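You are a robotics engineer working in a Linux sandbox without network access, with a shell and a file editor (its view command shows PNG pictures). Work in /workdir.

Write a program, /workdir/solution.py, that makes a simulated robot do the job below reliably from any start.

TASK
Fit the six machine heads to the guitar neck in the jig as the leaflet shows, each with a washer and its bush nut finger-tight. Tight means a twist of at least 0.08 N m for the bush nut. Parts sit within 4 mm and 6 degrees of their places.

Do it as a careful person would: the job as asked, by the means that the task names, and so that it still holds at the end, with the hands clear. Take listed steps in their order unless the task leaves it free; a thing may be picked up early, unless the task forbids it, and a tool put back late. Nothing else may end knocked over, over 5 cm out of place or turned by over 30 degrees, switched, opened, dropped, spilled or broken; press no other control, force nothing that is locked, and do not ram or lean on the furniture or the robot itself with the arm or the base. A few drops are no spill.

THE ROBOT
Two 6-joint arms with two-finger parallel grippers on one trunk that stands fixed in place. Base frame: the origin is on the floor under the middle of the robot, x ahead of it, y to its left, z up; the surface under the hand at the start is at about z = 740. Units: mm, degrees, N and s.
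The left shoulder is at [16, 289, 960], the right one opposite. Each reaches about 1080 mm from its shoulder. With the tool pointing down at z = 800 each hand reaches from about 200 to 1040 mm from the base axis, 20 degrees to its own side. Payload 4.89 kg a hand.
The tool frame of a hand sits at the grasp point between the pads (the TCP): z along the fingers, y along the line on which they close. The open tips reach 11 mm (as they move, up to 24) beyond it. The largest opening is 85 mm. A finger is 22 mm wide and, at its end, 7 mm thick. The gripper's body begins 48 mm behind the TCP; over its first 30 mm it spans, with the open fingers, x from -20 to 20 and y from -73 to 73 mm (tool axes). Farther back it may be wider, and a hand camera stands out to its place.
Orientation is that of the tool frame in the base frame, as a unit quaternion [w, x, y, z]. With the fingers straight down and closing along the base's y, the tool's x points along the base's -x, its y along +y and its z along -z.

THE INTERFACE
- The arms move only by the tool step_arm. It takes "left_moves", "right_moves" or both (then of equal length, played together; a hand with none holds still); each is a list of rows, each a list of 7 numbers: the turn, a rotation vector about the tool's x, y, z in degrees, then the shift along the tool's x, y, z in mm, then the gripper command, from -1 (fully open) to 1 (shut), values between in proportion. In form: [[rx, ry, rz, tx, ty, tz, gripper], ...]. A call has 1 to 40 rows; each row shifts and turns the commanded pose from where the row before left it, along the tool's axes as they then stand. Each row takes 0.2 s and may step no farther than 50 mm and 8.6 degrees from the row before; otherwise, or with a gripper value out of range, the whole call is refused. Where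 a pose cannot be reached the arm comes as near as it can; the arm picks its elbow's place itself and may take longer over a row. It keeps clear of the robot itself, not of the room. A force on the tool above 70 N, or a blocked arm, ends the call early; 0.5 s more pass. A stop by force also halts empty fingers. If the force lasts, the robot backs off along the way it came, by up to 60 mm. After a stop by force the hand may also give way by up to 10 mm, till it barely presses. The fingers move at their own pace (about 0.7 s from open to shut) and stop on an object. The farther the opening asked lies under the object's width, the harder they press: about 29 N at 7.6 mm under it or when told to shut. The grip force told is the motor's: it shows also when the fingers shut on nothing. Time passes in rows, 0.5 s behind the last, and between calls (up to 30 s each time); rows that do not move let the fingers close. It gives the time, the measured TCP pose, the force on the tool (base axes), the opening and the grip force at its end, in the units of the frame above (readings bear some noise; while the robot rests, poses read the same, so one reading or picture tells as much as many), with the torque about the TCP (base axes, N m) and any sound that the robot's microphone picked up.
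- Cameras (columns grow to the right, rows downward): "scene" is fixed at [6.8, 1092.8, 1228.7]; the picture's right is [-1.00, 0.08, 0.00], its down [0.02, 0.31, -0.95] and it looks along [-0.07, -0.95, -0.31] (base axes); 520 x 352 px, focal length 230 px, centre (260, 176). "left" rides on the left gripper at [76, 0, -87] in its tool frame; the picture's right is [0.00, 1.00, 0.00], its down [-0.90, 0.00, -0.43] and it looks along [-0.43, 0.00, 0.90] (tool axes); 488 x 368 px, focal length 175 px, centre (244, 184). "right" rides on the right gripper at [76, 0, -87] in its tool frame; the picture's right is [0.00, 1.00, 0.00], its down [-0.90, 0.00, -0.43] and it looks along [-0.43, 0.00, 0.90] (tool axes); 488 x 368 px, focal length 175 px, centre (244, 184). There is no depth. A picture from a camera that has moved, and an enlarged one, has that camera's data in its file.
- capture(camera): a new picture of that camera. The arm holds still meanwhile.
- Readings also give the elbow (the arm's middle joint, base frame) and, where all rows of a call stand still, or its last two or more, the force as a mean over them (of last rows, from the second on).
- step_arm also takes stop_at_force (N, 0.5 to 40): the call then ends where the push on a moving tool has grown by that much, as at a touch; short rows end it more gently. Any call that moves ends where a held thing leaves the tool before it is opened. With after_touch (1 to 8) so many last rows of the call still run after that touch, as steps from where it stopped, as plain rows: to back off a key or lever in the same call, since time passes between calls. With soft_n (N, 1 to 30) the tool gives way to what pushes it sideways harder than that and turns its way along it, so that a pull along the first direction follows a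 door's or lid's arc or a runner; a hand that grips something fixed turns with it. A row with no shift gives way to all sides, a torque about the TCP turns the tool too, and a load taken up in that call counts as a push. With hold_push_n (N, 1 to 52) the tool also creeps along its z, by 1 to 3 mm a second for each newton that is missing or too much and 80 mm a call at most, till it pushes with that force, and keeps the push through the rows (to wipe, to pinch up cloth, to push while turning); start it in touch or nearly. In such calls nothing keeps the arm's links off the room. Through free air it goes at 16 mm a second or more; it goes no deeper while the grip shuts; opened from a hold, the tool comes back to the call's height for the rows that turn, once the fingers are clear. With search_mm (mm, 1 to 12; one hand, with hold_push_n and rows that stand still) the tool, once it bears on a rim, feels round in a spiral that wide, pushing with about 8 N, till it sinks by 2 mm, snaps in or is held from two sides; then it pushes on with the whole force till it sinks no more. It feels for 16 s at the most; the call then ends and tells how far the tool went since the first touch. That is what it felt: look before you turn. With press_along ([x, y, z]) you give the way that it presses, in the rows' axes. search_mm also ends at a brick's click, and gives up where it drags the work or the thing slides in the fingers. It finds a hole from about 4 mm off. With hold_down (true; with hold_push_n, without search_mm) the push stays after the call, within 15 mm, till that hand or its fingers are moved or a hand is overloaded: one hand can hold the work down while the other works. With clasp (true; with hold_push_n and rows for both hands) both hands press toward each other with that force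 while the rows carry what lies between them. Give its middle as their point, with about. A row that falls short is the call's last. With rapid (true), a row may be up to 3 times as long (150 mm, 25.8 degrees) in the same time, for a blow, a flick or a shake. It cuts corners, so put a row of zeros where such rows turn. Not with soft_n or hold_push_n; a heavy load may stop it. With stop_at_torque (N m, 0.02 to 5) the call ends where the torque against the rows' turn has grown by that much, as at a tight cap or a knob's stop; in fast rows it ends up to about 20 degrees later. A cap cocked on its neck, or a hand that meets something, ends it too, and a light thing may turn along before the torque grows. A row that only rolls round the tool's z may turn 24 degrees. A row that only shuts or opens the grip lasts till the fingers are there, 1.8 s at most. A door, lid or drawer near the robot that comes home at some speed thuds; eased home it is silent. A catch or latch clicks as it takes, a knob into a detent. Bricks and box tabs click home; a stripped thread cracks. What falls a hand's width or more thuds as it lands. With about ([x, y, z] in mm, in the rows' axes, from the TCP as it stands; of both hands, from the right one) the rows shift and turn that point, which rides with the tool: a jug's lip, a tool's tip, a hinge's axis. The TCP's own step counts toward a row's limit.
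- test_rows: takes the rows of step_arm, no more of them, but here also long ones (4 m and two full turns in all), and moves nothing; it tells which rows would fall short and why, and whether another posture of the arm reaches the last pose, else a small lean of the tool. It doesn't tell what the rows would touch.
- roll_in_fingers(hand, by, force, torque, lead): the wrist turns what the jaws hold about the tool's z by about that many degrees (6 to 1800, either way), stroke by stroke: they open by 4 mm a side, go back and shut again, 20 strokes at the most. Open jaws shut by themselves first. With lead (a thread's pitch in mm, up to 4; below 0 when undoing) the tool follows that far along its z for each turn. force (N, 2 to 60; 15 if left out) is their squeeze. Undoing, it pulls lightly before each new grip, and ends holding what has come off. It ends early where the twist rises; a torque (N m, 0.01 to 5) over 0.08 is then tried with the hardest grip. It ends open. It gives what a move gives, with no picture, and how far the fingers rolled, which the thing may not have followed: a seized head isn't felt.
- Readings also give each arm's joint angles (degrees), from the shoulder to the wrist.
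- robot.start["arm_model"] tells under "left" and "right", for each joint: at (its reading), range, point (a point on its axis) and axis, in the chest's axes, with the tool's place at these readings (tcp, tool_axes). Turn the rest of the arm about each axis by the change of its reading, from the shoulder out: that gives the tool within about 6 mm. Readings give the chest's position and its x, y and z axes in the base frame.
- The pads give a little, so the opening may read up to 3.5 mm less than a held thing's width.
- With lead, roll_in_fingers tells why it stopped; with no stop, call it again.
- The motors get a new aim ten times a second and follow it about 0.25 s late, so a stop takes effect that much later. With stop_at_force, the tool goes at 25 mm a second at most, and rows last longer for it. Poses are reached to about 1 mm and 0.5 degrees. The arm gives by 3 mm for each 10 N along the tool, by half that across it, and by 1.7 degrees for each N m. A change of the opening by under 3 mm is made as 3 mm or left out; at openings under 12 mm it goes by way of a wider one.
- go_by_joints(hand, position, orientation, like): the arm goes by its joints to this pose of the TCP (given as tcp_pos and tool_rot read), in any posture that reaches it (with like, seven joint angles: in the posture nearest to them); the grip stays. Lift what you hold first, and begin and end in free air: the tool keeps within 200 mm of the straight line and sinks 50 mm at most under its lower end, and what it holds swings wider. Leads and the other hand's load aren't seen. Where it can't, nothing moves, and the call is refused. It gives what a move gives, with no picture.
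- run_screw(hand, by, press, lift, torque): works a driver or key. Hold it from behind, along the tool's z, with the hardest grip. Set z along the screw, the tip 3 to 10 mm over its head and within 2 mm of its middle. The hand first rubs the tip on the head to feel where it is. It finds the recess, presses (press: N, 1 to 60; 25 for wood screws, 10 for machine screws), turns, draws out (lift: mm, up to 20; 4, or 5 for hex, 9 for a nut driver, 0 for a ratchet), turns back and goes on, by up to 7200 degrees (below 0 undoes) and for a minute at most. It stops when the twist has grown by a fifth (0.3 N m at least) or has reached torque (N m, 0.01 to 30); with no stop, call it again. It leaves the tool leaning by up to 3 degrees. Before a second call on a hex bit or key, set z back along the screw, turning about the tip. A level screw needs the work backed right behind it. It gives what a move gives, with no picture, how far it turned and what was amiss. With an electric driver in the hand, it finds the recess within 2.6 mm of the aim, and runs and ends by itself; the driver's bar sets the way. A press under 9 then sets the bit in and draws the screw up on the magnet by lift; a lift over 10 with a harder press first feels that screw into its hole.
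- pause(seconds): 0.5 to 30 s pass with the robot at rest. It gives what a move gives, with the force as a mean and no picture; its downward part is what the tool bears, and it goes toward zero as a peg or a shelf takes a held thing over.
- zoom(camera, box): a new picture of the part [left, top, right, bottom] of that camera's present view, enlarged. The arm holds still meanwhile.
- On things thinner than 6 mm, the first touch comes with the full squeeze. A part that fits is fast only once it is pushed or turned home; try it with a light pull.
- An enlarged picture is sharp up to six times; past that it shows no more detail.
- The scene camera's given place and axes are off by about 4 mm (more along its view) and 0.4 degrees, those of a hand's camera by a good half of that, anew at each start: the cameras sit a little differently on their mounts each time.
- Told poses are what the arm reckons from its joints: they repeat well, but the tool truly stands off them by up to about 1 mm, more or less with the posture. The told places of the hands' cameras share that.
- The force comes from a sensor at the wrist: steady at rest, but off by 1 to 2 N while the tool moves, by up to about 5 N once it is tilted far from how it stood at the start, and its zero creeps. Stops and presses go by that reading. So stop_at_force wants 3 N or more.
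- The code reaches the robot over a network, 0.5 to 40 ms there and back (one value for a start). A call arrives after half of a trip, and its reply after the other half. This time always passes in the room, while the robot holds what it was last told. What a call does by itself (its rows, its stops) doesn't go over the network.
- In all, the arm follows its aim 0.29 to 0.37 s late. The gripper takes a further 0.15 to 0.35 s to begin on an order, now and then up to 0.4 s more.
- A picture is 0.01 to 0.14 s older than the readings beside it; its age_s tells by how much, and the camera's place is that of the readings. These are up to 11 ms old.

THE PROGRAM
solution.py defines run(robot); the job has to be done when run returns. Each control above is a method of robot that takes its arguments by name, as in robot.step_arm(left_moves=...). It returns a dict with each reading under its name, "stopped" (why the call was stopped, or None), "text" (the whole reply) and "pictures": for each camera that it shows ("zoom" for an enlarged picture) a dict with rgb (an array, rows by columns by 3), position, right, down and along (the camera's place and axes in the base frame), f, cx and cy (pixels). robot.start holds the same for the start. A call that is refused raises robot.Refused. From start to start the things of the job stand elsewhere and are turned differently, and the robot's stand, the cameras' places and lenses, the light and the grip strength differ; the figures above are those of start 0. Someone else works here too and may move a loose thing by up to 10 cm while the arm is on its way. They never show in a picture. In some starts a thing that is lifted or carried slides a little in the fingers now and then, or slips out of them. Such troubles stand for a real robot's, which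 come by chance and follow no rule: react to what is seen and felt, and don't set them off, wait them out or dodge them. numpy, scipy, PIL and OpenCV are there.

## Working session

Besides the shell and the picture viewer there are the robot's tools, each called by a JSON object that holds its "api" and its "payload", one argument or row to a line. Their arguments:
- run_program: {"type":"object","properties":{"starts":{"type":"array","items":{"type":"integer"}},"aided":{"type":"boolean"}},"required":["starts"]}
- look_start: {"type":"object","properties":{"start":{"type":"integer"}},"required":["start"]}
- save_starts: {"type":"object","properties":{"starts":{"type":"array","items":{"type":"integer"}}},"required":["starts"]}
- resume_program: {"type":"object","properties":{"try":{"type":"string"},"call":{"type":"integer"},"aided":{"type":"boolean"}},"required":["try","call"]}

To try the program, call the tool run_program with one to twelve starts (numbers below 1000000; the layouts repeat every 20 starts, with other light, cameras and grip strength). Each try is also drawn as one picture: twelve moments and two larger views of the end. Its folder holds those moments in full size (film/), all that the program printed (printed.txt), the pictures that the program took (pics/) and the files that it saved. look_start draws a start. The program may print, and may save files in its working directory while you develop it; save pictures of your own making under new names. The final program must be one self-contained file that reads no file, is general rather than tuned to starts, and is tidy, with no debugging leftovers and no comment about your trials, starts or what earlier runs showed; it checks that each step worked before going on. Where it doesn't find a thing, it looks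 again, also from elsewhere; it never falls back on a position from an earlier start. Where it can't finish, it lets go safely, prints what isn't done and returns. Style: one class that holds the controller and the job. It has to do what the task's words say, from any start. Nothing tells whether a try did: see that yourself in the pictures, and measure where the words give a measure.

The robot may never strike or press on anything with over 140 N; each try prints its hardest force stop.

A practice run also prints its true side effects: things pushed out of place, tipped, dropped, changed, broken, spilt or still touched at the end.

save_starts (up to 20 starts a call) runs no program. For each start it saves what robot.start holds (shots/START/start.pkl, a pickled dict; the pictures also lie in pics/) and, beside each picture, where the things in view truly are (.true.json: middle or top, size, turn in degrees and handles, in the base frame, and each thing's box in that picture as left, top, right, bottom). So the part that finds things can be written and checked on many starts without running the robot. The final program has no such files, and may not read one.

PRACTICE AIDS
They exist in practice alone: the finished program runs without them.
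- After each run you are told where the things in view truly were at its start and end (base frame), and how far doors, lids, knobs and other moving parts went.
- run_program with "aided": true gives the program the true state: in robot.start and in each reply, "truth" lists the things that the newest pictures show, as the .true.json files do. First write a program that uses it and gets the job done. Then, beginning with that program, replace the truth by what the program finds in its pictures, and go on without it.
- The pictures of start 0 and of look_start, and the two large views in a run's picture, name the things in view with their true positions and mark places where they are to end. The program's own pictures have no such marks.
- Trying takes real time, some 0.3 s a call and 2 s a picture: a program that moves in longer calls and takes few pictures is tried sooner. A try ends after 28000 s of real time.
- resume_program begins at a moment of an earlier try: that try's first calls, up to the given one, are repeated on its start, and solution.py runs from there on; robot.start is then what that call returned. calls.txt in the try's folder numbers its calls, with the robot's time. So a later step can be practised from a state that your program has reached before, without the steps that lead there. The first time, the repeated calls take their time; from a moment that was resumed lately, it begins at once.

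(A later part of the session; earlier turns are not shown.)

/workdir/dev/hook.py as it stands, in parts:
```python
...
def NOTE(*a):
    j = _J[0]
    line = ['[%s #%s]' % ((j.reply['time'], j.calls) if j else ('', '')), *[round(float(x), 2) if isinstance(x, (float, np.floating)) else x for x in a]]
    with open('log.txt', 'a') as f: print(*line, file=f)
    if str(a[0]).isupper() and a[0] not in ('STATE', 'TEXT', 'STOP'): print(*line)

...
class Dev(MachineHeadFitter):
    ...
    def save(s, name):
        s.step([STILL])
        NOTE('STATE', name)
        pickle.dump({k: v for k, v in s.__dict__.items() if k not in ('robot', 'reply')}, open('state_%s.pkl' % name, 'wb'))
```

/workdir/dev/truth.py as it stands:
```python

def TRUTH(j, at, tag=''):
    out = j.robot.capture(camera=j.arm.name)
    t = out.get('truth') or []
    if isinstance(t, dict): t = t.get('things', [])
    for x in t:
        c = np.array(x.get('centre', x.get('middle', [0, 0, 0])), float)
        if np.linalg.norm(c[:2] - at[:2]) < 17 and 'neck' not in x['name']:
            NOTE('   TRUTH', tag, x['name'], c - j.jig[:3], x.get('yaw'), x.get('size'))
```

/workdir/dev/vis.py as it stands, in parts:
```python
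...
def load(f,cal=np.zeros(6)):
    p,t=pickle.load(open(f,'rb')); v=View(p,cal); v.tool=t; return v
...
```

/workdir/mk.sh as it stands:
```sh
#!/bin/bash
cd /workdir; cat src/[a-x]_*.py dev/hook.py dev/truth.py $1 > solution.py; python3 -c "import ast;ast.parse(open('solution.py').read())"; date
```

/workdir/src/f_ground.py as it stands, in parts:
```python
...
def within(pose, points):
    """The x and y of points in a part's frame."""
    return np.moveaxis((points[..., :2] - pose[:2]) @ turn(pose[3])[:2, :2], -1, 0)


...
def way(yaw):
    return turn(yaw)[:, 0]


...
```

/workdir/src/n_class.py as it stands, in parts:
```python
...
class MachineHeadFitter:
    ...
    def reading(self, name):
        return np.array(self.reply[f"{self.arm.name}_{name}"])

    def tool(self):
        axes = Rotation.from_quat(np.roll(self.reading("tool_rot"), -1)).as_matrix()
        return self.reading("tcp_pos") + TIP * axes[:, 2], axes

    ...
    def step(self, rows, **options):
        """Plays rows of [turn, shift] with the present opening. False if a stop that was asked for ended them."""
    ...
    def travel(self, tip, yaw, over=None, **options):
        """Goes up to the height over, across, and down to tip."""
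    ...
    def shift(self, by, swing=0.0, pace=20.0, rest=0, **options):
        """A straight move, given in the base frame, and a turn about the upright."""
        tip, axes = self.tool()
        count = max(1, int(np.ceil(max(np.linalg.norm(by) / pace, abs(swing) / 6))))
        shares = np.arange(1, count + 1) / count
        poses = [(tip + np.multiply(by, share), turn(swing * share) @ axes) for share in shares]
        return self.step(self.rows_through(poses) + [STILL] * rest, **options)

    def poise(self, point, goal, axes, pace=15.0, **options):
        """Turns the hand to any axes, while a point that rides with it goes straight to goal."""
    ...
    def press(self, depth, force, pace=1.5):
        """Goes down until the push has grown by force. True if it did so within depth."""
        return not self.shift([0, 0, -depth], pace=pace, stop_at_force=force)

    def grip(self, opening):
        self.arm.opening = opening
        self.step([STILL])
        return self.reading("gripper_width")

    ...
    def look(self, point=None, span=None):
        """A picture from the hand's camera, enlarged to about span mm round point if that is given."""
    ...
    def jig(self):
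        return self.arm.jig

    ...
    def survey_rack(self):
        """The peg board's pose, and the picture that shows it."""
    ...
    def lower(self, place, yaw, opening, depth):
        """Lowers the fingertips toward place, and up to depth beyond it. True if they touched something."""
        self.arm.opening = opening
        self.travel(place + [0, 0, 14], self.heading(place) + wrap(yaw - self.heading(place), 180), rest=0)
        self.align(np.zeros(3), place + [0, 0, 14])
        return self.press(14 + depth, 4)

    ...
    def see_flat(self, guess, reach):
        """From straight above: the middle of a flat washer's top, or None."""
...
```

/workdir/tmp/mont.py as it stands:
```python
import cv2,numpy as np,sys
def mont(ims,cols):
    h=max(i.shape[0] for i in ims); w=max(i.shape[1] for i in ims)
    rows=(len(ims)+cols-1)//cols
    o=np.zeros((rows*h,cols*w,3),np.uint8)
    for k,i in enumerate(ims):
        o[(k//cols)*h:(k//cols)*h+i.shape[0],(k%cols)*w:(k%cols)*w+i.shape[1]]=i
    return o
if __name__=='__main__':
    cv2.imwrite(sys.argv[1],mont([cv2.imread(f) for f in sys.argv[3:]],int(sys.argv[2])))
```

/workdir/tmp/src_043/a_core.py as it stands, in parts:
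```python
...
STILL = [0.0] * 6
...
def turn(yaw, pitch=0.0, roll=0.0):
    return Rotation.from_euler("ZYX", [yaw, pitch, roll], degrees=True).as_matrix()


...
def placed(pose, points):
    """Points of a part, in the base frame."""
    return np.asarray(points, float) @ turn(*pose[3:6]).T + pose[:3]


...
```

```bash
cd /workdir; ls runs; grep -v TEXT runs/043_start14/log.txt | grep -E "DROP|slide|flat|holding|STOP|MISHAP|STRAY|rack|touch|hook|PLACED|push" | cut -c1-200 | head -60
```

```text
002_start0
003_start0
004_start0
005_start0
006_start0
007_start0
007_start9
008_start0
008_start9
009_start0
010_start0
011_start0
011_start3
011_start9
012_start0
012_start15
013_start0
014_start0
015_start0
016_start0
017_start0
018_start0
019_start0
020_start1
020_start2
020_start4
020_start5
020_start6
020_start7
021_start10
021_start11
021_start12
021_start13
021_start14
021_start8
022_start0
023_start0
024_start0
025_start0
026_start0
027_start0
028_start0
029_start0
030_start0
031_start0
032_start11
033_start14
034_start12
035_start8
036_start14
037_start14
038_start13
039_start13
040_start13
041_start13
042_start14
043_start14
044_start12
045_start12
046_start12
047_start13
048_start13
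049_start13
050_start12
051_start11
052_start11
053_start12
[219.9 #126] rack [-117.47   -2.65   -4.     -3.93   -0.     -0.  ] 0.68
[231.0 #134] DROP washer [-128.84 -100.31   52.  ]
[231.0 #134] MISHAP place_washer the held thing left the tool [-100.29  -89.8    52.1 ] 21.6
[248.1 #150] rack [-117.73   -2.59   -4.     -3.92   -0.     -0.  ] 0.7
[285.8 #182] rack [-117.67   -2.33   -4.     -3.92   -0.     -0.  ] 0.7
[296.1 #189] DROP washer [-83.87 -57.23  52.2 ]
[296.1 #189] MISHAP place_washer the held thing left the tool [-56.44 -54.1   51.3 ] 22.1
[312.7 #205] rack [-118.17   -2.66   -4.     -4.16   -0.     -0.  ] 0.7
[328.3 #217] STRAY washer [-93.19 -59.02  -3.  ] 8.0
[344.9 #226] rack [-122.     -2.59   -4.     -5.33   -0.     -0.  ] 0.7
[360.1 #238] STRAY washer [-98.34 -59.52  -3.25] 8.0
[362.5 #240] flat [-98.14 -59.62  -2.8 ] [ 0.2 -0.1  0. ] 0.99
[364.2 #242] flat [-98.34 -59.62  -2.8 ] [ 0.  -0.1  0. ] 0.99
[364.2 #242] slide 5.34 [-3.2   3.84  0.  ] [ 13.   -15.59  -0.  ] 129.82
[380.8 #253] flat [-100.67  -54.86   -2.8 ] [0.4 1.5 0. ] 0.99
[380.8 #253] slide 8.08 [ 8.54 -0.77 -0.  ] [-20.22   1.83   0.  ] -5.18
[395.7 #265] flat [-99.4  -54.51  -2.8 ] [-6.  1.  0.] 0.36
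[397.8 #267] rack [-122.15   -2.27   -4.     -5.37   -0.     -0.  ] 0.7
[412.8 #279] STRAY washer [-100.35  -54.6    -2.5 ] 8.0
[415.2 #281] flat [-100.55  -54.9    -2.8 ] [-0.2 -0.3  0. ] 0.99
[416.9 #283] flat [-100.55  -54.8    -2.8 ] [-0.2 -0.2  0. ] 0.99
[416.9 #283] slide 6.97 [ 7.44 -0.68 -0.  ] [-20.22   1.85   0.  ] -5.23
[435.2 #298] flat [-92.83 -55.58  -2.8 ] [ 1.4 -0.2  0. ] 0.99
[435.2 #298] slide 0.02 [-7.68  9.22  0.  ] [ 12.99 -15.6   -0.  ] 129.77
[453.2 #310] flat [-101.75  -46.94   -2.8 ] [-2.4  0.8  0. ] 0.99
[453.2 #310] slide 8.43 [ 8.89 -0.81 -0.  ] [-20.22   1.85   0.  ] -5.23
[472.4 #326] flat [-92.6  -47.83  -2.8 ] [ 1.6 -0.2  0. ] 0.99
[472.4 #326] slide 0.22 [-7.97  0.73  0.  ] [16.43 -1.5  -0.  ] 264.77
[480.4 #329] touch [-0.33  0.11 -3.3 ]
[480.4 #329] MISHAP place_washer the ground is not at the height expected [-76.49 -49.22  -7.3 ] 0.0
[499.0 #345] rack [-118.58   -3.17   -4.     -3.67   -0.     -0.  ] 0.73
[543.1 #383] rack [-118.71   -3.13   -4.     -3.66   -0.     -0.  ] 0.73
```

```bash
cd /workdir; for r in 022 023 024 025 026 027 028 029 030; do echo == $r; head -c 2500 runs/${r}_start0/printed.txt | cut -c1-190 | grep -v -E "^\S+ #[0-9]+\] (jig|mount)"; done
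```

```text
== 022
[42.4 #25] BENCH 0.0
[55.9 #40] TRY 0 15.0 0.98 down 0.31 2.4 shut 0.52 3.3 15.2 0.5 up 14.7 0.0 [ 0.69  0.36 -0.2 ]
[66.4 #51] TRY 0 14.6 0.98 down 0.0 0.1 shut 0.2 -0.1 14.7 0.1 up 14.7 0.1 [-0.51 -0.74 -0.2 ]
[79.4 #65] TRY 0 14.2 0.98 down 0.11 0.2 shut 0.31 0.9 14.1 0.2 up 14.1 0.1 [ 0.39 -0.34 -0.2 ]
[90.5 #76] TRY 0 13.8 0.98 down -0.3 -0.2 shut 0.4 1.7 14.1 0.0 up 14.1 0.0 [ 0.29 -0.14 -0.2 ]
[102.8 #89] TRY 0 13.4 0.98 down 0.0 0.0 shut 0.6 1.7 13.2 0.4 up 13.2 0.0 [ 0.29 -0.54 -0.2 ]
[114.9 #102] TRY 0 13.0 0.98 down -0.1 0.8 shut 0.4 2.0 13.2 0.2 up 13.2 0.0 [ 0.29 -0.24 -0.2 ]
[128.2 #116] TRY 0 12.0 0.98 down 0.01 2.8 shut 0.81 4.7 12.3 0.3 up 12.1 0.0 [ 0.39 -0.24 -0.2 ]
[140.3 #129] TRY 4 15.0 0.98 down 0.0 4.4 shut 0.0 6.0 15.6 0.8 up 15.2 0.1 [ 0.39 -0.44 -0.2 ]
[152.5 #142] TRY 4 14.6 0.98 down 0.21 5.7 shut 0.2 6.1 14.3 1.2 up 14.1 0.1 [ 0.09  0.36 -0.2 ]
[165.4 #156] TRY 4 14.2 0.98 down 0.1 7.0 shut 0.2 8.5 14.3 0.6 up 14.1 0.0 [ 0.09  0.26 -0.2 ]
[177.6 #169] TRY 4 13.8 0.98 down 0.21 5.4 shut 0.31 5.0 14.3 1.4 up 14.1 0.1 [-0.31  0.16 -0.2 ]
[191.4 #183] TRY 4 13.4 0.98 down -0.3 4.2 shut -0.1 6.7 14.3 0.2 up 14.3 0.1 [-0.31 -0.94 -0.2 ]
[204.3 #197] TRY 4 13.0 0.98 down -0.4 6.4 shut 0.1 8.9 12.8 1.9 up 12.3 0.0 [-0.81 -0.04 -0.2 ]
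[216.4 #210] TRY 4 12.0 0.98 down -0.1 5.1 shut 0.7 8.1 12.1 1.6 up 11.7 0.1 [-0.11  0.26 -0.2 ]
== 023
[31.3 #18] SIDE overlap 11.63 z 0.1 True [ 0.4 -0.3  0.8] 14.3
[35.6 #22] SIDE overlap 5.93 z 0.0 True [-0.3  0.3  0.9] 14.3
[40.1 #26] SIDE overlap 3.53 z -0.1 True [ 0.   0.4 -0.2] 14.3
[45.1 #30] SIDE overlap 2.63 z 0.1 True [-0.3  0.2  0.3] 14.3
[50.1 #34] SIDE overlap 2.63 z -0.1 True [-0.2  0.4  0.2] 14.3
[55.1 #38] SIDE overlap 0.73 z -0.0 True [-0.4 -0.2 -0.2] 14.3
[61.5 #42] SIDE overlap -0.17 z -7.0 False [ 0.  -0.2  0.3] 14.3
[68.0 #46] SIDE overlap -0.37 z -5.8 False [-0.2  0.5  0.7] 14.3
[78.0 #52] OUTER overlap 5.56 z 0.1 True [ 0.2 -0.1  0.1] 14.3
[82.6 #56] OUTER overlap 4.97 z -0.0 True [ 0.2 -0.2  0.1] 14.3
[87.1 #60] OUTER overlap 2.87 z -0.0 True [-0.4  0.   0.6] 14.3
[91.9 #64] OUTER overlap 1.87 z -0.2 True [-0.4 -0.3  0.3] 14.3
[96.9 #68] OUTER overlap 1.77 z -0.1 True [0.3 0.4 0. ] 14.3
[103.3 #72] OUTER overlap -0.53 z -5.7 False [0.3 0.1 0.6] 14.3
[110.2 #76] OUTER overlap -0.44 z -5.5 True [0.1 0.5 0.2] 14.3
[117.3 #82] INNER overlap 5.55 z 0.05 True [-0.1 -0.2  0.3] 30.4
[122.2 #86] INNER overlap 3.99 z -0.35 True [-0.2  0.3  0. ] 30.4
[127.4 #90] INNER overlap 3.09 z -0.45 True [-0.6  0.4  0. ] 30.4
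[132.4 #94] INNER overlap 1.65 z -0.85 True [ 0.1 -0.1  0.5] 30.4
[138.4 #98] INNER overlap 0.79 z -3.92 True [-0.2 -0.2 -0.9] 30.8
[144.8 #102] INNER overlap 0.12 z -5.26 True [-0.1  0.7  0.1] 30.4
[150.9 #106] INNER overlap 0.59 z -5.26 True [0.1 0.3 0.3] 30.4
[157.5 #110] INNER overlap -0.05 z -5.25 True [ 0.  -0.1  0.4] 30.4
[163.8 #114] INNER overlap -0.87 z -5.33 True [-0.1  0.2  0.6] 30.4
== 024
[53.0 #34] LEFT stopped in row 6 (left hand): the held thing left the tool; the commanded pose is now the measured one
[53.0 #35] TRY 0 0 25 0.98 down [ 0.72  0.17 -0.4 ] 23.6 shut 0.1 24.0 9.2 0.5 up 12.1 0.3 [ 0.32 -1.33 -0.4 ]
Traceback (most recent call last):
  File "solution.py", line 1138, in run
    j.grip(opening); j.step([STILL] * 3)
    ~~~~~~^^^^^^^^^
  File "solution.py", line 486, in grip
    self.step([STILL])
    ~~~~~~~~~^^^^^^^^^
  File "solution.py", line 417, in step
    raise Mishap(stopped)
<run_path>.Mishap: stopped in row 1 (left hand): the force on the tool passed its limit at 70 N (the readings are from after the stop); the commanded pose is now the measured one
== 025
[54.5 #36] TRY 0 0 25 0.98 down [-0.73 -0.45 -0.4 ] 23.7 shut -0.0 26.4 12.8 6.0 up 13.6 0.0 [ 0.37 -0.25 -0.4 ]
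[68.2 #49] TRY 0 9.5 6 0.98 down [-0.43 -0.19 -0.5 ] 5.9 shut 0.76 8.5 9.7 1.4 up 12.3 0.1 [-0.03 -0.85 -0.4 ]
[82.4 #61] LEFT stopped in row 5 (left hand): the held thing left the tool; the commanded pose is now the measured one
[82.4 #62] TRY 0 9.5 18 0.98 down [-0.73 -0.06 -0.6 ] 18.0 shut 0.28 18.6 12.8 1.0 up 12.3 0.0 [-0.23 -0.15 -0.4 ]
Traceback (most recent call last):
  File "solution.py", line 1138, in run
    j.grip(opening); j.step([STILL] * 3)
    ~~~~~~^^^^^^^^^
  File "solution.py", line 486, in grip
    self.step([STILL])
    ~~~~~~~~~^^^^^^^^^
  File "solution.py", line 417, in step
    raise Mishap(stopped)
<run_path>.Mishap: stopped in row 1 (left hand): the held thing left the tool; the commanded pose is now the measured one
== 026
[52.6 #34] TRY 45 1 3 0.98 down [-0.52  0.46  0.07] -0.1 shut -0.23 0.4 13.2 0.2 up 13.2 0.0 [-2.03  0.26 -0.4 ]
[69.8 #48] TRY 45 0 3 0.98 down [ 0.28 -0.09 -0.33] 0.7 shut -0.23 0.3 13.2 0.1 up 13.2 0.1 [-0.83  0.16 -0.4 ]
[85.5 #60] TRY 60 2 3 0.98 down [-2.1   0.03  0.  ] -0.3 shut 0.34 0.7 13.2 0.0 up 13.2 0.1 [-0.43 -0.04 -0.4 ]
[102.1 #72] TRY 60 1 3 0.98 down [-0.6 -0.   0.9] -0.4 shut 0.9 -0.3 13.2 0.0 up 13.2 0.1 [ 0.57 -0.24 -0.4 ]
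[118.7 #84] TRY 70 2.5 3 0.98 down [-2.32 -0.22  2.83] -3.2 shut 2.83 -5.0 13.2 0.0 up 13.2 0.0 [ 0.37 -0.14 -0.4 ]
[135.8 #96] TRY 70 3.5 3 0.98 down [-3.68 -0.49  1.9 ] -1.7 shut 1.9 -2.5 13.2 0.1 up 13.2 0.1 [ 0.17 -0.34 -0.4 ]
[155.6 #111] TRY 75 4 3 0.98 down [-1.28  1.04  9.29] -28.2 shut 9.65 -29.6 13.2 0.0 up 13.2 0.1 [ 0.07 -0.34 -0.4 ]
== 027
[37.6 #23] BOARD 7.7
[46.9 #27] SEE 21.87 0.99 0.0 [-149.39  -31.34   -2.8 ] -3.0
[53.9 #31] DRAG [-18.34   0.96   0.  ] [-17.45   1.3   -0.2 ] z -0.1 [0.3 0.4 3.2] [2.1 0.3 3.1]
[57.5 #34] SEE 9.44 0.06 0.1 [-164.53  -25.58   -2.8 ] -4.0
[63.0 #38] DRAG [-5.92  0.41  0.  ] [-5.1  0.1  0.2] z 0.8 [-0.2  0.4  3.3] [2.2 0.  2.6]
[66.7 #41] SEE 5.9 0.08 0.08 [-166.06  -25.67   -2.8 ] -7.0
[72.1 #45] DRAG [-2.39  0.29  0.  ] [-1.55  0.2   0.  ] z -0.2 [-0.2  0.8  3. ] [1.6 0.3 3. ]
[75.7 #48] SEE 1.98 0.08 0.12 [-169.24  -23.08   -2.8 ] -8.0
[80.9 #52] DRAG [ 1.51 -0.21  0.  ] [ 0.05  0.05 -0.1 ] z 6.4 [0.2 0.6 4. ] [-1.8  0.8  4.5]
[92.0 #63] PINCH 1.98 [-10.41   3.63  -0.64] 24.4 18.8 up 21.1 19.4 [ 11.7  -21.65  -0.4 ]
[99.6 #70] SEE 2.84 0.19 0.03 [-168.19  -19.72   -2.8 ] -9.5
Traceback (most recent call last):
  File "solution.py", line 1170, in run
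    j.align(np.zeros(3), spot); j.trim(np.zeros(3), spot)
                                ~~~~~~^^^^^^^^^^^^^^^^^^^
  File "solution.py", line 478, in trim
    self.step([[*lean, 0, 0, 0, 0]])
    ~~~~~~~~~^^^^^^^^^^^^^^^^^^^^^^^
  File "solution.py", line 417, in step
    raise Mishap(stopped)
<run_path>.Mishap: stopped in row 1 (left hand): the held thing left the tool; the commanded pose is now the measured one
== 028
[38.1 #23] BOARD 7.7
[43.2 #27] SEE 29.0 0.99 0.05 [-138.99  -32.1    -2.8 ] 0.0
[51.0 #33] PUSH [-25.   0.   0.] [-0.07  0.24  0.82] z 0.8 1.22 [-0.2  0.6  0.1] [0.6 0.1 0.4]
[54.5 #36] SEE 7.67 0.1 0.95 [-161.29  -24.2    -2.8 ] 0.0
== 029
[37.5 #23] BOARD 7.7
[42.4 #27] SEE 28.9 0.99 0.02 [-139.09  -32.74   -2.8 ] 0.0
[54.1 #37] PUSH [-24.9   0.    0. ] [-0.54 -0.41  0.62] z [0.5 0.7 0.9 0.7 0.4 0.4 0.6] [1.5 0.4 3.5]
[57.5 #40] SEE 8.15 0.1 0.96 [-161.19  -24.74   -2.8 ] 0.0
== 030
[53.5 #36] TRY side 2 down [-20.17   0.53  -0.1 ] [ 0.1 -0.3  0. ] end [-4.07 -0.17 -0.8 ] [-0.2 -0.6  1.1] moved [14.23 -0.07  0.  ] 0.98
[63.7 #46] TRY side 5 down [21.5  -0.05 -0.8 ] [-1.5  0.4  8.7] end [ 6.05  0.35 -0.8 ] [0.4 0.6 3.6] moved [-12.8  -0.3   0. ] 0.98
[72.9 #56] TRY outer 2 down [ -0.1 -17.9   1.5] [-0.1 -0.1 -0.1] end [-0.65 -1.5   0.5 ] [-0.5 -0.7  0.4] moved [-0.2  7.9  0. ] 0.98
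[82.3 #66] TRY outer 5 down [ 0.7 18.  -0.5] [-1.5  0.3  6.3] end [ 0.7   2.35 -0.6 ] [-0.4  1.9  3. ] moved [  0. -12.   0.] 0.98
[91.9 #76] TRY pad 2 down [-0.1  10.25  0.6 ] [ 0.2  0.3 -0.2] end [ 0.5  25.85 -0.9 ] [-1.1 -0.5  3. ] moved [0.3 6.1 0. ] 0.98
[101.3 #86] TRY pad 5 down [-0.4  -9.95 -2.  ] [-0.8 -0.4  3.4] end [ -0.3 -25.2  -2.1] [0.  1.6 2.9] moved [ -0.8 -12.    0. ] 0.98
[111.3 #96] TRY top 2 down [-0.2 -0.1  0.9] [0.1 0.1 0.2] end [15.95  0.2   0.4 ] [-1.6 -0.2  2.3] moved [1.5 0.3 0. ] 0.98
[120.6 #106] TRY top 5 down [-0.1  0.1  0.4] [-2.7  1.4  8.2] end [-15.5    0.25   0.5 ] [2.2 0.4 5.3] moved [-8.1  0.5  0. ] 0.98
[129.8 #116] TRY top 10 down [ 0.35 -0.2   0.3 ] [-1.6  0.7  9. ] end [ 0.15 14.75  0.3 ] [-0.7 -2.9  9.5] moved [ 2.  10.3  0. ] 0.98
[139.6 #126] TRY top 20 down [ 0.25 -0.05  0.3 ] [-3.7  1.5 18. ] end [  1.45 -14.3    0.6 ] [-0.3  6.2 18.6] moved [  1.9 -13.1   0. ] 0.98
[150.1 #136] TRY tilt 2 down [-9.89 -0.28  1.  ] [ 0.2 -0.4  0. ] end [ 5.41 -0.58  0.2 ] [-0.8 -0.2  2.7] moved [3.5 0.4 0. ] 0.98
[160.7 #146] TRY tilt 2 down [10.72 -0.44  0.7 ] [ 0.4  0.3 -0.2] end [-5.58 -0.04  0.7 ] [0.4 0.1 0. ] moved [-2.5  0.3  0. ] 0.98
[171.1 #156] TRY toptilt 3 down [ 5.92 -0.88  1.4 ] [ 0.2 -0.4  0.5] end [21.72 -0.68 -0.6 ] [-0.6 -0.7  3.3] moved [-0.1 -0.1  0. ] 0.98
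```

```bash
cd /workdir; grep -n -A32 "def push_off" runs/050_start12/solution.py | cut -c1-200; grep -v TEXT runs/050_start12/log.txt | sed -n 40,62p | cut -c1-200; sed -n 223,236p runs/050_start12/calls.txt
```

```text
[367.3 #246] close [(0.98, array([-135.1,  -67.4,   -3. ])), (0.65, array([-123.9,  -79.3,    2.5]))]
[367.3 #246] STRAY washer [-135.11  -67.42   -3.  ] 8.0
[369.8 #248] flat [-135.31  -67.52   -2.8 ] [-0.2 -0.1  0. ] 0.99
[369.8 #248] push off [-1.85 -2.36  0.  ] [10.18 12.98 -0.  ] 321.9
[386.9 #260] rack [-131.29  -14.45   -4.     -8.19   -0.      0.  ] 0.73
[393.9 #266] sighted [(0.98, array([-135.5,  -67.7,   -3. ])), (0.47, array([-65.4, -38.8,   6.5])), (0.45, array([-64.8,   3.7,   5. ])), (0.43, array([-193.3, -102.3,  -15.8]))]
[403.1 #272] close [(0.99, array([-135.7,  -67.7,   -2.8])), (0.64, array([-123.6,  -79.4,    2.8]))]
[403.1 #272] STRAY washer [-135.68  -67.69   -2.75] 8.0
[405.7 #274] flat [-135.68  -67.59   -2.8 ] [0.  0.1 0. ] 0.99
[405.7 #274] push off [ 5.1  11.96  0.  ] [ -7.97 -18.67  -0.  ] 66.89
[432.1 #291] rack [-127.9    -4.64   -4.     -7.5    -0.      0.  ] 0.7
[439.0 #297] sighted [(0.97, array([-130.4,  -55. ,   -2.5])), (0.51, array([-64.2,   5.9,   3.8])), (0.51, array([-63.6, -36.7,   2.2])), (0.44, array([-66.6, -66.8,  -0.8]))]
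[447.4 #303] close [(0.98, array([-130.6,  -54.9,   -2.5])), (0.55, array([-119.2,  -69.3,    3.2]))]
[447.4 #303] STRAY washer [-130.6  -54.9   -2.5] 8.0
[450.0 #305] flat [-130.3  -55.2   -2.8] [ 0.3 -0.3  0. ] 0.99
[450.0 #305] push off [3.81 9.24 0.  ] [ -7.74 -18.77  -0.  ] 67.58
[477.0 #323] rack [-124.78    6.36   -4.     -7.09   -0.     -0.  ] 0.72
[483.7 #329] sighted [(0.98, array([-126.8,  -43.1,   -3.8])), (0.46, array([-57.1,   6.2,   6.8])), (0.46, array([-63.5, -36.6,   2.2])), (0.45, array([-70.8,   1.1,  12. ]))]
[492.8 #335] close [(0.99, array([-126.9,  -43.3,   -2.8])), (0.54, array([-114.6,  -57.7,    1.2])), (0.02, array([-106.9,  -23.2,   -4. ]))]
[492.8 #335] STRAY washer [-126.85  -43.29   -2.75] 8.0
[495.4 #337] flat [-127.15  -43.29   -2.8 ] [-0.3  0.   0. ] 0.99
[495.4 #337] push off [2.62 6.49 0.  ] [ -7.61 -18.82  -0.  ] 67.99
[529.5 #362] rack [-122.81   12.37   -4.     -7.16   -0.     -0.  ] 0.71
223 335.9 s zoom
224 338.5 s step_arm
225 339.9 s step_arm
226 342.5 s step_arm
227 343.5 s step_arm
228 344.6 s step_arm
229 345.8 s step_arm
230 346.6 s step_arm
231 347.5 s step_arm
232 348.5 s step_arm
233 351.2 s step_arm
234 351.2 s zoom
235 353.8 s step_arm
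236 353.8 s zoom
```

```bash
cd /workdir; grep -n -B3 -A32 "def push" runs/043_start14/solution.py | cut -c1-200 | head -90; sed -n '/^def run/,$p' runs/029_start0/solution.py
```

```text
def run(robot):
    j = Dev(robot); j.arm = j.left
    j.find_jig(); j.calibrate()
    stock = j.survey_rings(WASHER)
    a, b = stock[2].copy(), stock[3].copy()
    yaw = np.degrees(np.arctan2(*(stock[-1] - stock[0])[[1, 0]])) - 90
    j.pick_ring(WASHER, [stock[2]])
    top = j.bench + 8
    mid = (a + b) / 2
    w = np.r_[(mid + turn(yaw) @ [16, 0, 0])[:2], top + 1.2]
    j.travel(w + [0, 0, 3], yaw, over=top + 22)
    j.press(8, 3); NOTE('BOARD', j.tool()[0][2] - j.bench)
    j.grip(22.0); j.shift([0, 0, 14])
    edge = np.r_[(mid + turn(yaw) @ [-13, 0, 0])[:2], top, yaw, 0, 0]
    for want in (4, 3, 2, 1.2):
        for _ in range(4):
            w, edge, c, met, emet = see_over(j, w, edge)
            NOTE('SEE', c, met, emet, w - j.jig[:3], edge[3])
            if met < 0.6: return
            if c - want < 0.55: break
            by = turn(edge[3]) @ [want - c, 0, 0]
            push(j, w, by, edge[3]); w = w + by
        else: return
        j.arm.opening = 20.0
        spot = np.r_[(w + turn(edge[3]) @ [-c - 11.2, 0, 0])[:2], top - 3.5]
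        j.travel(spot + turn(edge[3]) @ [-2, 0, 0], edge[3], over=top + 16, pace=15, stop_at_force=6)
        j.align(np.zeros(3), spot); j.trim(np.zeros(3), spot)
        off = j.in_hand(w)
        safe(j.grip, 12.2)
        wd, gf = j.reading('gripper_width'), j.reading('gripper_force')
        j.look(w, 50)
        safe(j.shift, [0, 0, 8], pace=3, rest=1)
        NOTE('PINCH', c, off, wd, gf, 'up', j.reading('gripper_width'), j.reading('gripper_force'), truth_of(j, 'washer', w) - w)
        j.look(w + [0, 0, 8], 50)
        if j.reading('gripper_force') > 3:
            j.shift(turn(edge[3]) @ [6, 0, 0]); safe(j.press, 10, 3); w = w + turn(edge[3]) @ [6, 0, 0]
        safe(j.grip, 20.0); j.shift([0, 0, 10])
```

```bash
cd /workdir; grep -n -B6 -A28 '"push off"' runs/050_start12/solution.py | cut -c1-200; grep -n -A26 "def shove\|def nudge\|def push" runs/050_start12/solution.py runs/029_start0/solution.py | cut -c1-200 | head -90; grep -n -A22 "    def slide\b" runs/043_start14/solution.py | cut -c1-200
```

```text
1581-            top = self.see_flat(top, 3) if kind is WASHER and stray[2] < top[2] + 2 else None
1582-            grasp = free_grasp(ground, level, stray)
1583-            if top is not None and level in (0, JIG_HEIGHT + FACE):
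1584-                return self.take_by_faces(ground, level, top)
1585-            if top is not None:
1586-                plan = next_slide(ground, level, top, landings(ground, level))
1587:                NOTE("push off", *plan)
1588-                self.slide(top - [0, 0, WASHER.height], *plan)
1589-            elif grasp is None:
1590-                self.rake(stray, *way_out(ground, level, stray, kind.height))
1591-            else:
1592-                spot = placed(self.jig, (-115, max(within(self.jig, ground.rack)[1] + 170, 170), -JIG_HEIGHT))
1593-                self.shift_stray(*grasp, spot + (grasp[0] - stray) * [1, 1, 0])
1594-                if kind is NUT:
1595-                    return self.take_nut(spot)
1596-                self.shift(14 * self.tool()[1][:, 1], pace=3)
1597-        raise Mishap(f"the fallen {kind.name} could not be taken up")
1598-
1599-    def rake(self, part, by, offset, yaw):
1600-        """Draws a part that the fingers cannot get round with their tips."""
1601-        NOTE("rake", by, offset, yaw)
1602-        self.arm.opening = 0.0
1603-        self.travel(part + offset + [0, 0, 14], self.heading(part) + wrap(yaw - self.heading(part), 180), rest=0)
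1604-        self.align(np.zeros(3), part + offset + [0, 0, 14])
1605-        self.press(20, 3)
1606-        self.shift(by, pace=3, hold_push_n=4)
1607-
1608-    # The whole job.
1609-
1610-    def work(self):
1611-        steps = [("finding the jig", self.set_up), ("the machine heads", self.fit_heads), ("the neck", self.fit_neck),
1612-                 ("the washers", self.fit_washers), ("the bush nuts", self.fit_nuts)]
1613-        try:
1614-            while steps:
1615-                steps[0][1]()
runs/029_start0/solution.py:1136:def push(j, w, by, yaw):
runs/029_start0/solution.py-1137-    j.arm.opening = 0.0
runs/029_start0/solution.py-1138-    u = by / np.linalg.norm(by)
runs/029_start0/solution.py-1139-    at = w - u * (18.3 + 2) - [0, 0, 1.0]
runs/029_start0/solution.py-1140-    j.travel(at + [0, 0, 2], yaw, over=w[2] + 16, rest=1, pace=30)
runs/029_start0/solution.py-1141-    j.align(np.zeros(3), at, within=0.55)
runs/029_start0/solution.py-1142-    goal = at + by + 2 * u
runs/029_start0/solution.py-1143-    zs = []
runs/029_start0/solution.py-1144-    for i in range(12):
runs/029_start0/solution.py-1145-        miss = goal - j.tool()[0]
runs/029_start0/solution.py-1146-        zs.append(j.tool()[0][2] - w[2] + 1.2)
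runs/029_start0/solution.py-1147-        if abs(miss[2]) > 0.52:
runs/029_start0/solution.py-1148-            j.shift([0, 0, round(miss[2])], rest=1); continue
runs/029_start0/solution.py-1149-        d = miss @ u - 0.5
runs/029_start0/solution.py-1150-        if d < 0.3: break
runs/029_start0/solution.py-1151-        j.shift(miss * [1, 1, 0] * min(d, 8) / (d + 0.5), pace=4, rest=1)
runs/029_start0/solution.py-1152-    j.trim(np.zeros(3), goal)
runs/029_start0/solution.py-1153-    NOTE('PUSH', by, j.tool()[0] - goal, 'z', np.array(zs), j.reading('ft_force'))
runs/029_start0/solution.py-1154-    j.shift(-2 * u + [0, 0, 3], pace=4)
runs/029_start0/solution.py-1155-
runs/029_start0/solution.py-1156-def run(robot):
runs/029_start0/solution.py-1157-    j = Dev(robot); j.arm = j.left
runs/029_start0/solution.py-1158-    j.find_jig(); j.calibrate()
runs/029_start0/solution.py-1159-    stock = j.survey_rings(WASHER)
runs/029_start0/solution.py-1160-    a, b = stock[2].copy(), stock[3].copy()
runs/029_start0/solution.py-1161-    yaw = np.degrees(np.arctan2(*(stock[-1] - stock[0])[[1, 0]])) - 90
runs/029_start0/solution.py-1162-    j.pick_ring(WASHER, [stock[2]])
1336:    def slide(self, part, by, offset, yaw, force=10):
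1337-        """Moves a flat thing with the shut fingertips: from above, or from behind if they stand off it."""
1338-        self.arm.opening = 0.0
1339-        self.touch_down(part + offset, yaw)
1340-        if np.linalg.norm(offset) < 10:
1341-            self.step([STILL], hold_push_n=force)
1342-            self.shift(by, pace=5, hold_push_n=force)
1343-        else:
1344-            ahead = by / np.linalg.norm(by)
1345-            goal = np.r_[(part + offset + by + 2 * ahead)[:2], self.tool()[0][2] + 0.3]
1346-            self.shift([0, 0, 1], rest=1)
1347-            for _ in range(16):
1348-                miss = goal - self.tool()[0]
1349-                if abs(miss[2]) > 0.52:
1350-                    self.shift([0, 0, round(miss[2])], rest=1)
1351-                elif miss @ ahead > 0.8:
1352-                    self.shift(miss * [1, 1, 0] * min(8 / (miss @ ahead), 1 - 0.5 / (miss @ ahead)), pace=4, rest=1)
1353-                else:
1354-                    break
1355-            self.trim(np.zeros(3), goal)
1356-        self.shift([0, 0, 8], pace=4)
1357-
1358-    def widen_gap(self, ground, stray):
```

```bash
cd /workdir; cat dev/sheet.py; cd runs/053_start12; python3 ../../dev/sheet.py /workdir/tmp/s1.png 3 1.0 v157_survey_rack.pkl v159_sight.pkl v163_sight.pkl v165_sight.pkl v169_sight.pkl v182_see_flat.pkl; cat /workdir/src/a_core.py | sed -n 1,60p
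```

```text
exec(open('/workdir/dev/off.py').read())
out,cols,sc=sys.argv[1],int(sys.argv[2]),float(sys.argv[3])
ims=[]
for f in sys.argv[4:]:
    v=lv(f); v.rgb=cv2.resize(v.rgb,None,fx=sc,fy=sc,interpolation=cv2.INTER_AREA); ims.append(u8(v,f.split('/')[-2][:3]+' '+os.path.basename(f)[:-4]))
cv2.imwrite(out,mont(ims,cols))
"""Fits six machine heads to a guitar neck in its jig, in the leaflet's order:
heads into the nests, the neck over their posts, the washers, the bush nuts.

Lengths are mm and angles degrees. A part's pose is [x, y, z, yaw, pitch, roll].
"""
from types import SimpleNamespace

import cv2
import numpy as np
from scipy import ndimage
from scipy.spatial.transform import Rotation

# The hand.
DOWN = np.diag([-1.0, 1.0, -1.0])
CAMERA_PLACE = np.array([75.7, 0.0, -86.3])
CAMERA_AXES = np.array([[0.0, -0.9028, -0.43], [1.0, 0.0, 0.0], [0.0, -0.43, 0.9028]])
TIP = 24.4                  # the nearly shut fingertips, beyond the TCP
OPENING = 85.0
STILL = [0.0] * 6
CARRY = 15.0                # a row's length with a washer or nut in the fingers
REACH = 885.0               # from an arm's upright axis, with the fingers down near the bench
WRIST = 162.0               # the wrist's turn either way

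# The jig, from the middle of its nests; the neck's holes lie on the same grid.
BENCH = 740.0
JIG_HEIGHT = 12.0
GRID = np.array([[x, y, 0.0] for x in (26.0, -26.0) for y in (43.0, 0.0, -43.0)])

# A machine head, from the foot of its post's axis.
HEAD_HEIGHT = 38.0
KEY = np.array([-29.85, 6.0, 6.5])


def turn(yaw, pitch=0.0, roll=0.0):
    return Rotation.from_euler("ZYX", [yaw, pitch, roll], degrees=True).as_matrix()


def wrap(angle, period=360.0):
    return (angle + period / 2) % period - period / 2


def placed(pose, points):
    """Points of a part, in the base frame."""
    return np.asarray(points, float) @ turn(*pose[3:6]).T + pose[:3]


def solve(residual, start, pull, scales):
    """Robust least squares; pull holds each unknown toward its starting value."""
    x = np.array(start, float)
    hold = np.asarray(pull, float) ** 2 + 1e-6
    for scale in scales:
        r = residual(x)
        slope = np.column_stack([(residual(x + 1e-3 * e) - r) / 1e-3 for e in np.eye(len(x))])
        weighted = slope.T / (1 + (r / scale) ** 2) ** 2
        x -= np.linalg.solve(weighted @ slope + np.diag(hold), weighted @ r + hold * (x - start))
    return x


# Pictures. A view has rgb, its camera's place and axes, f and the principal point.
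Traceback (most recent call last):
  File "/workdir/runs/053_start12/../../dev/sheet.py", line 5, in <module>
    v=lv(f); v.rgb=cv2.resize(v.rgb,None,fx=sc,fy=sc,interpolation=cv2.INTER_AREA); ims.append(u8(v,f.split('/')[-2][:3]+' '+os.path.basename(f)[:-4]))
                                                                                                    ~~~~~~~~~~~~^^^^
IndexError: list index out of range
```

View /workdir/tmp/s1.png

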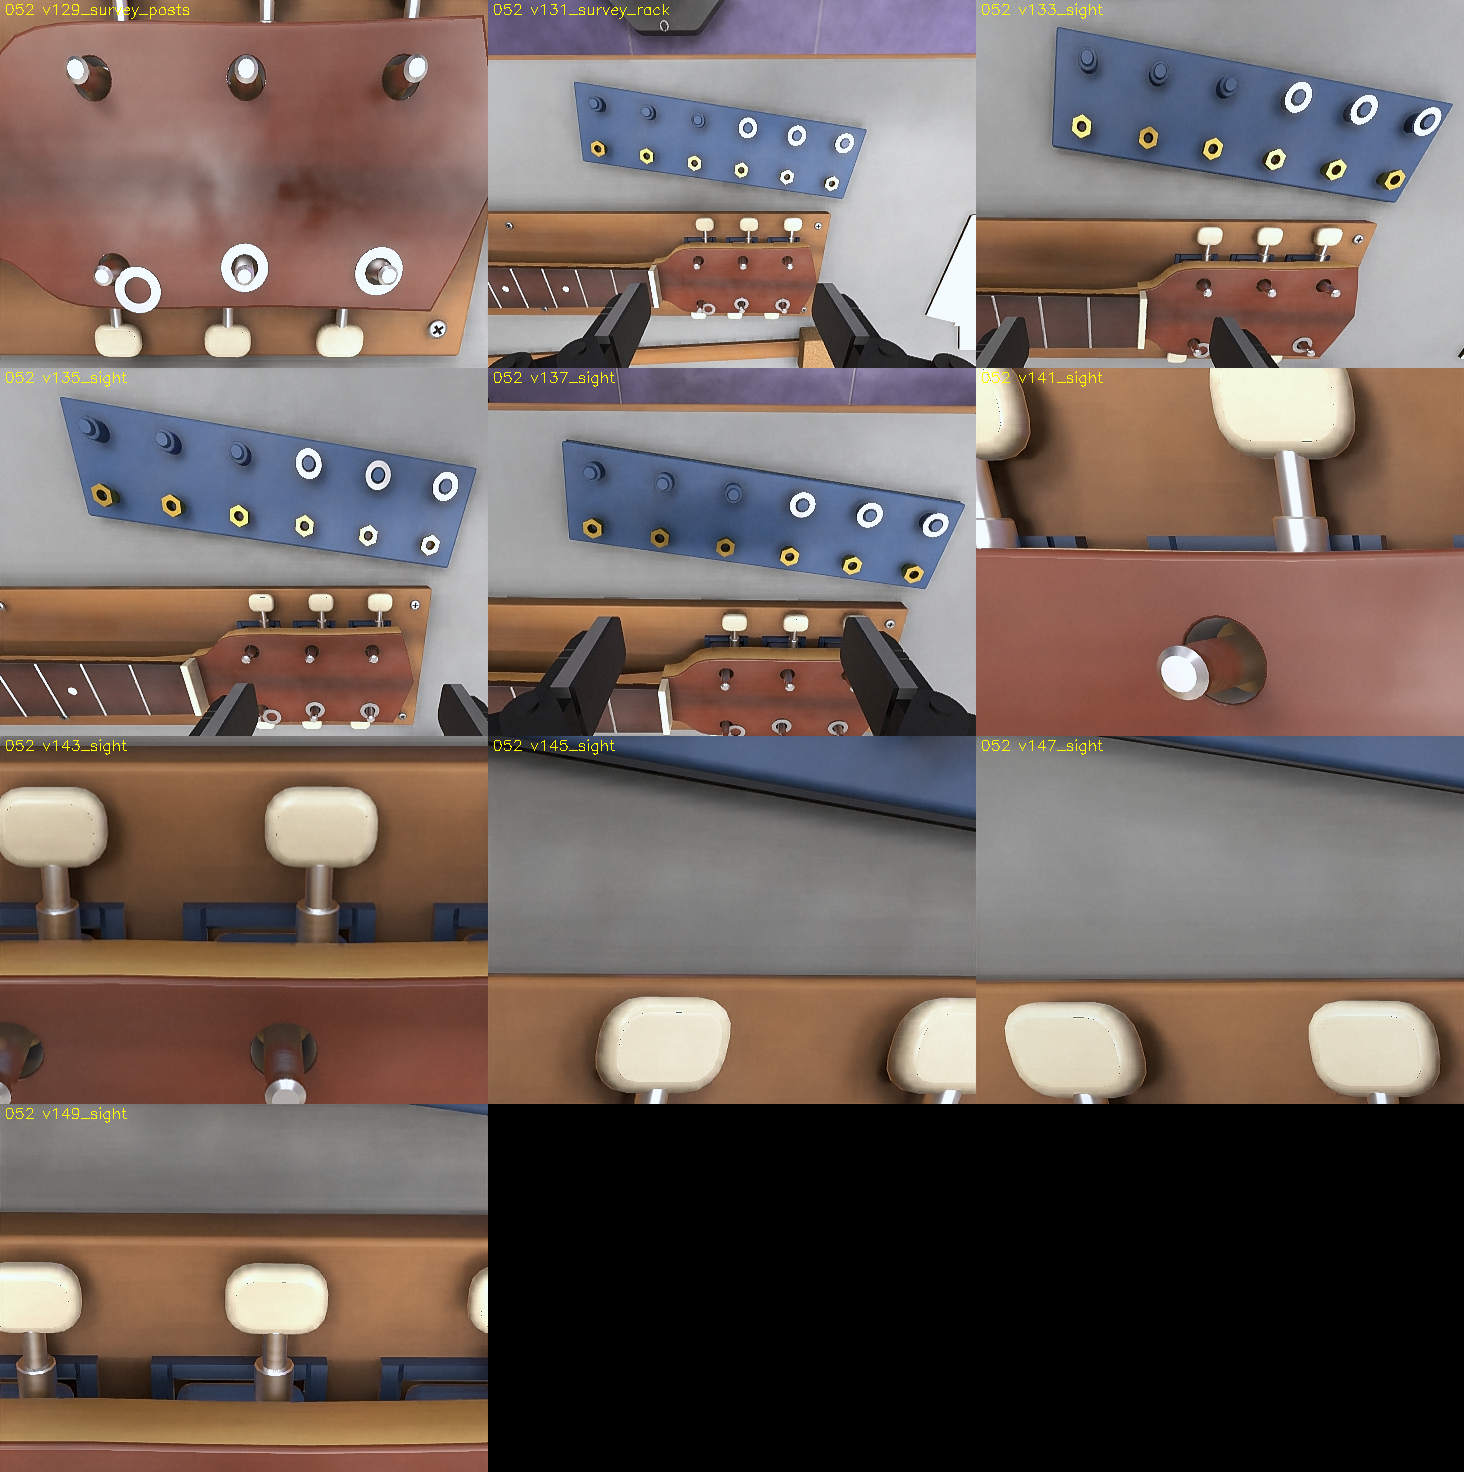

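```bash
cd /workdir; R=runs/053_start12; python3 dev/sheet.py tmp/s1.png 3 0.9 $R/v165_sight.pkl $R/v167_sight.pkl $R/v169_sight.pkl $R/v182_see_flat.pkl $R/v309_see_flat.pkl $R/v392_survey_rack.pkl
```

```text
(no output)
```

View /workdir/tmp/s1.png

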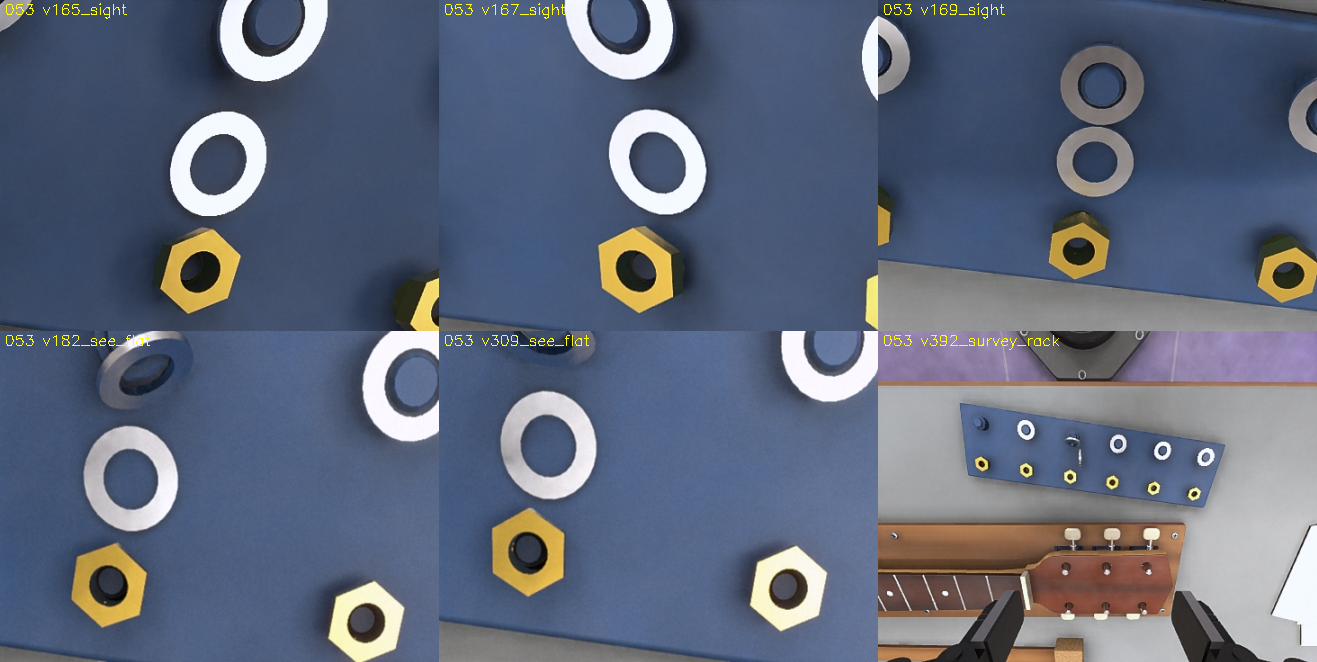

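```bash
cd /workdir; cat dev/off.py; python3 - <<'E'
import pickle,glob,numpy as np
np.set_printoptions(precision=2,suppress=True)
for f in sorted(glob.glob('runs/021*/state_fit_neck.pkl')):
    s=pickle.load(open(f,'rb')); print(f, s['right'].jig-s['left'].jig)
for n in ('171_see_flat','182_see_flat','427_see_flat','441_see_flat'):
    d=pickle.load(open('runs/053_start12/v%s.pkl'%n,'rb')); print(n,d['tool'][0],d['jig'])
E
ls runs/053_start12/pics | head -5
```

```text
import sys,pickle,json,glob,os
sys.path.insert(0,'/workdir/tmp')
from mont import mont
for _f in sorted(glob.glob('/workdir/src/[a-m]_*.py')): exec(open(_f).read())
np.set_printoptions(precision=3,suppress=True,linewidth=200)
def mkview(p,tcp=None,mount=np.zeros(6),gain=1):
    U,_,Vt=np.linalg.svd(np.column_stack([p['right'],p['down'],p['along']])); A=U@Vt
    place=np.array(p['position'],float) if tcp is None else np.array(tcp)+A@CAMERA_AXES.T@CAMERA_PLACE
    return remounted(SimpleNamespace(rgb=(p['rgb']*gain).astype(np.float32),f=p['f'],centre=np.array([p['cx'],p['cy']])-0.5,told_place=place,told_axes=A),mount)
def loadv(f,mount=np.zeros(6)):
    p,t=pickle.load(open(f,'rb')); return mkview(p,t[0],mount)
def draw(view,outline,pose,s=1,im=None,col=(0,0,255)):
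    if im is None: im=cv2.resize(np.clip(view.rgb[...,::-1],0,255).astype(np.uint8),None,fx=s,fy=s,interpolation=cv2.INTER_CUBIC)
    eye=(view.place-pose[:3])@turn(*pose[3:]); facing=((eye[:2]-outline[:,:2])*outline[:,2:4]).sum(1)>0
    P=np.column_stack([outline[:,:2],np.where(facing,outline[:,4],outline[:,5])])
    for u in project(view,placed(pose,P)): cv2.circle(im,tuple(int(a) for a in ((u+.5)*s)),1 if s>1 else 0,col,-1)
    return im
def NOTE(*a): pass
def lv(f):
    d=pickle.load(open(f,'rb')); d['rgb']=(cv2.imdecode(d['rgb'],-1)*d['balance']).astype(np.float32); return SimpleNamespace(**d)
def u8(v,name=''):
    im=np.ascontiguousarray(np.clip(v.rgb[...,::-1],0,255).astype(np.uint8)); cv2.putText(im,name,(4,14),0,0.5,(0,255,255),1); return im
runs/021_start10/state_fit_neck.pkl [ 0.04  0.36 -0.1  -0.13 -0.    0.  ]
runs/021_start11/state_fit_neck.pkl [-0.01 -0.44 -0.6  -0.08 -0.    0.  ]
runs/021_start12/state_fit_neck.pkl [-0.4  -0.65 -0.1  -0.09  0.    0.  ]
runs/021_start13/state_fit_neck.pkl [-0.5  -0.3  -0.4  -0.11  0.   -0.  ]
runs/021_start14/state_fit_neck.pkl [ 0.11 -0.13  0.1  -0.19  0.    0.  ]
runs/021_start8/state_fit_neck.pkl [-0.59  0.41 -1.3   0.11  0.    0.  ]
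171_see_flat [542.9   23.35 803.2 ] [597.27  56.87 752.     0.08   0.    -0.  ]
182_see_flat [544.   37.2 804.6] [596.87  56.22 751.9   -0.01   0.    -0.  ]
427_see_flat [540.65  38.4  803.2 ] [597.27  56.87 752.     0.08   0.    -0.  ]
441_see_flat [511.05  50.4  803.8 ] [596.87  56.22 751.9   -0.01   0.    -0.  ]
160_zoom.json
160_zoom.png
163_zoom.json
163_zoom.png
165_zoom.json
```

```bash
cd /workdir; cat > dev/x1.py <<'E'

LIMIT = 150
def run(robot):
    j = Dev(robot, '/workdir/runs/021_start12/state_fit_neck.pkl'); j.arm = j.left
    rack = j.survey_rack()[0]
    w = j.see_flat(j.jig[:3] + [-130.7, -33.6, -2.8], 3)
    def state(tag, w, reach):
        r = j.survey_rack()[0]
        v = j.see_flat(w, reach)
        NOTE(tag, 'rack', (r - j.jig)[[0, 1, 3]], 'washer in rack', None if v is None else within(r, v))
        return r, (w if v is None else v)
    NOTE('START', within(rack, w))
    for force, length in ((10, 8), (25, 8)):
        yaw = rack[3] + 90
        at = np.r_[placed(rack, (1.0, within(rack, w)[1], 0))[:2], w[2]]
        hit = j.lower(at, yaw, 0.0, 4)
        NOTE('LANDED', hit, j.tool()[0] - at, j.reading('ft_force'), j.reading('gripper_width'))
        j.look(w, 70)
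        j.step([STILL] * 2, hold_push_n=force)
        NOTE('PUSHED', j.tool()[0] - at, j.reading('ft_force'))
        j.shift(length * way(yaw), pace=3, hold_push_n=force)
        NOTE('DRAWN', j.tool()[0] - at, j.reading('ft_force'))
        j.look(w, 70)
        j.shift([0, 0, 12], pace=4)
        rack, w = state('AFTER', w + 0.5 * length * way(yaw), 7)
    # side push in light contact
    yaw = rack[3] + 90
    at = np.r_[placed(rack, (0.5, within(rack, w)[1] - 21, 0))[:2], w[2] - 1.2]
    hit = j.lower(at, yaw, 0.0, 4)
    j.step([STILL] * 2)
    NOTE('LANDED', hit, j.tool()[0] - at, j.reading('ft_force'))
    j.shift(10 * way(yaw), pace=3, hold_push_n=3)
    NOTE('DRAWN', j.tool()[0] - at, j.reading('ft_force'))
    j.look(w, 70)
    j.shift([0, 0, 12], pace=4)
    rack, w = state('SIDE', w + 6 * way(yaw), 7)
    j.save('x1')
    # tilt
    yaw = rack[3] + 90
    at = placed(rack, (0, 42, -8))
    j.arm.opening = 70.0
    j.travel(at + [0, 0, 12], yaw)
    j.press(24, 4); NOTE('BENCH', j.tool()[0] - at); j.shift([0, 0, 3])
    f0 = j.reading('ft_force')
    NOTE('GRIP', j.grip(0.0), j.reading('gripper_force'), j.tool()[0] - at, j.reading('ft_force'))
    j.shift([0, 0, 30], pace=5, rest=3)
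    NOTE('LIFT', j.reading('gripper_width'), j.reading('ft_force') - f0, j.reading('torque'))
    tip, axes = j.tool()
    for lean in (15, 22, 28, 34, 40, 46):
        j.poise(np.zeros(3), tip, turn(rack[3], -lean) @ turn(-rack[3]) @ axes)
        j.look(tip, 220)
        NOTE('LEAN', lean, j.reading('gripper_width'), j.reading('ft_force'))
    j.poise(np.zeros(3), tip, axes)
    j.press(35, 4); j.grip(72.0); j.shift([0, 0, 30])
    j.survey_rack()
E
./mk.sh dev/x1.py
```

```text
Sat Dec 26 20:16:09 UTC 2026
```

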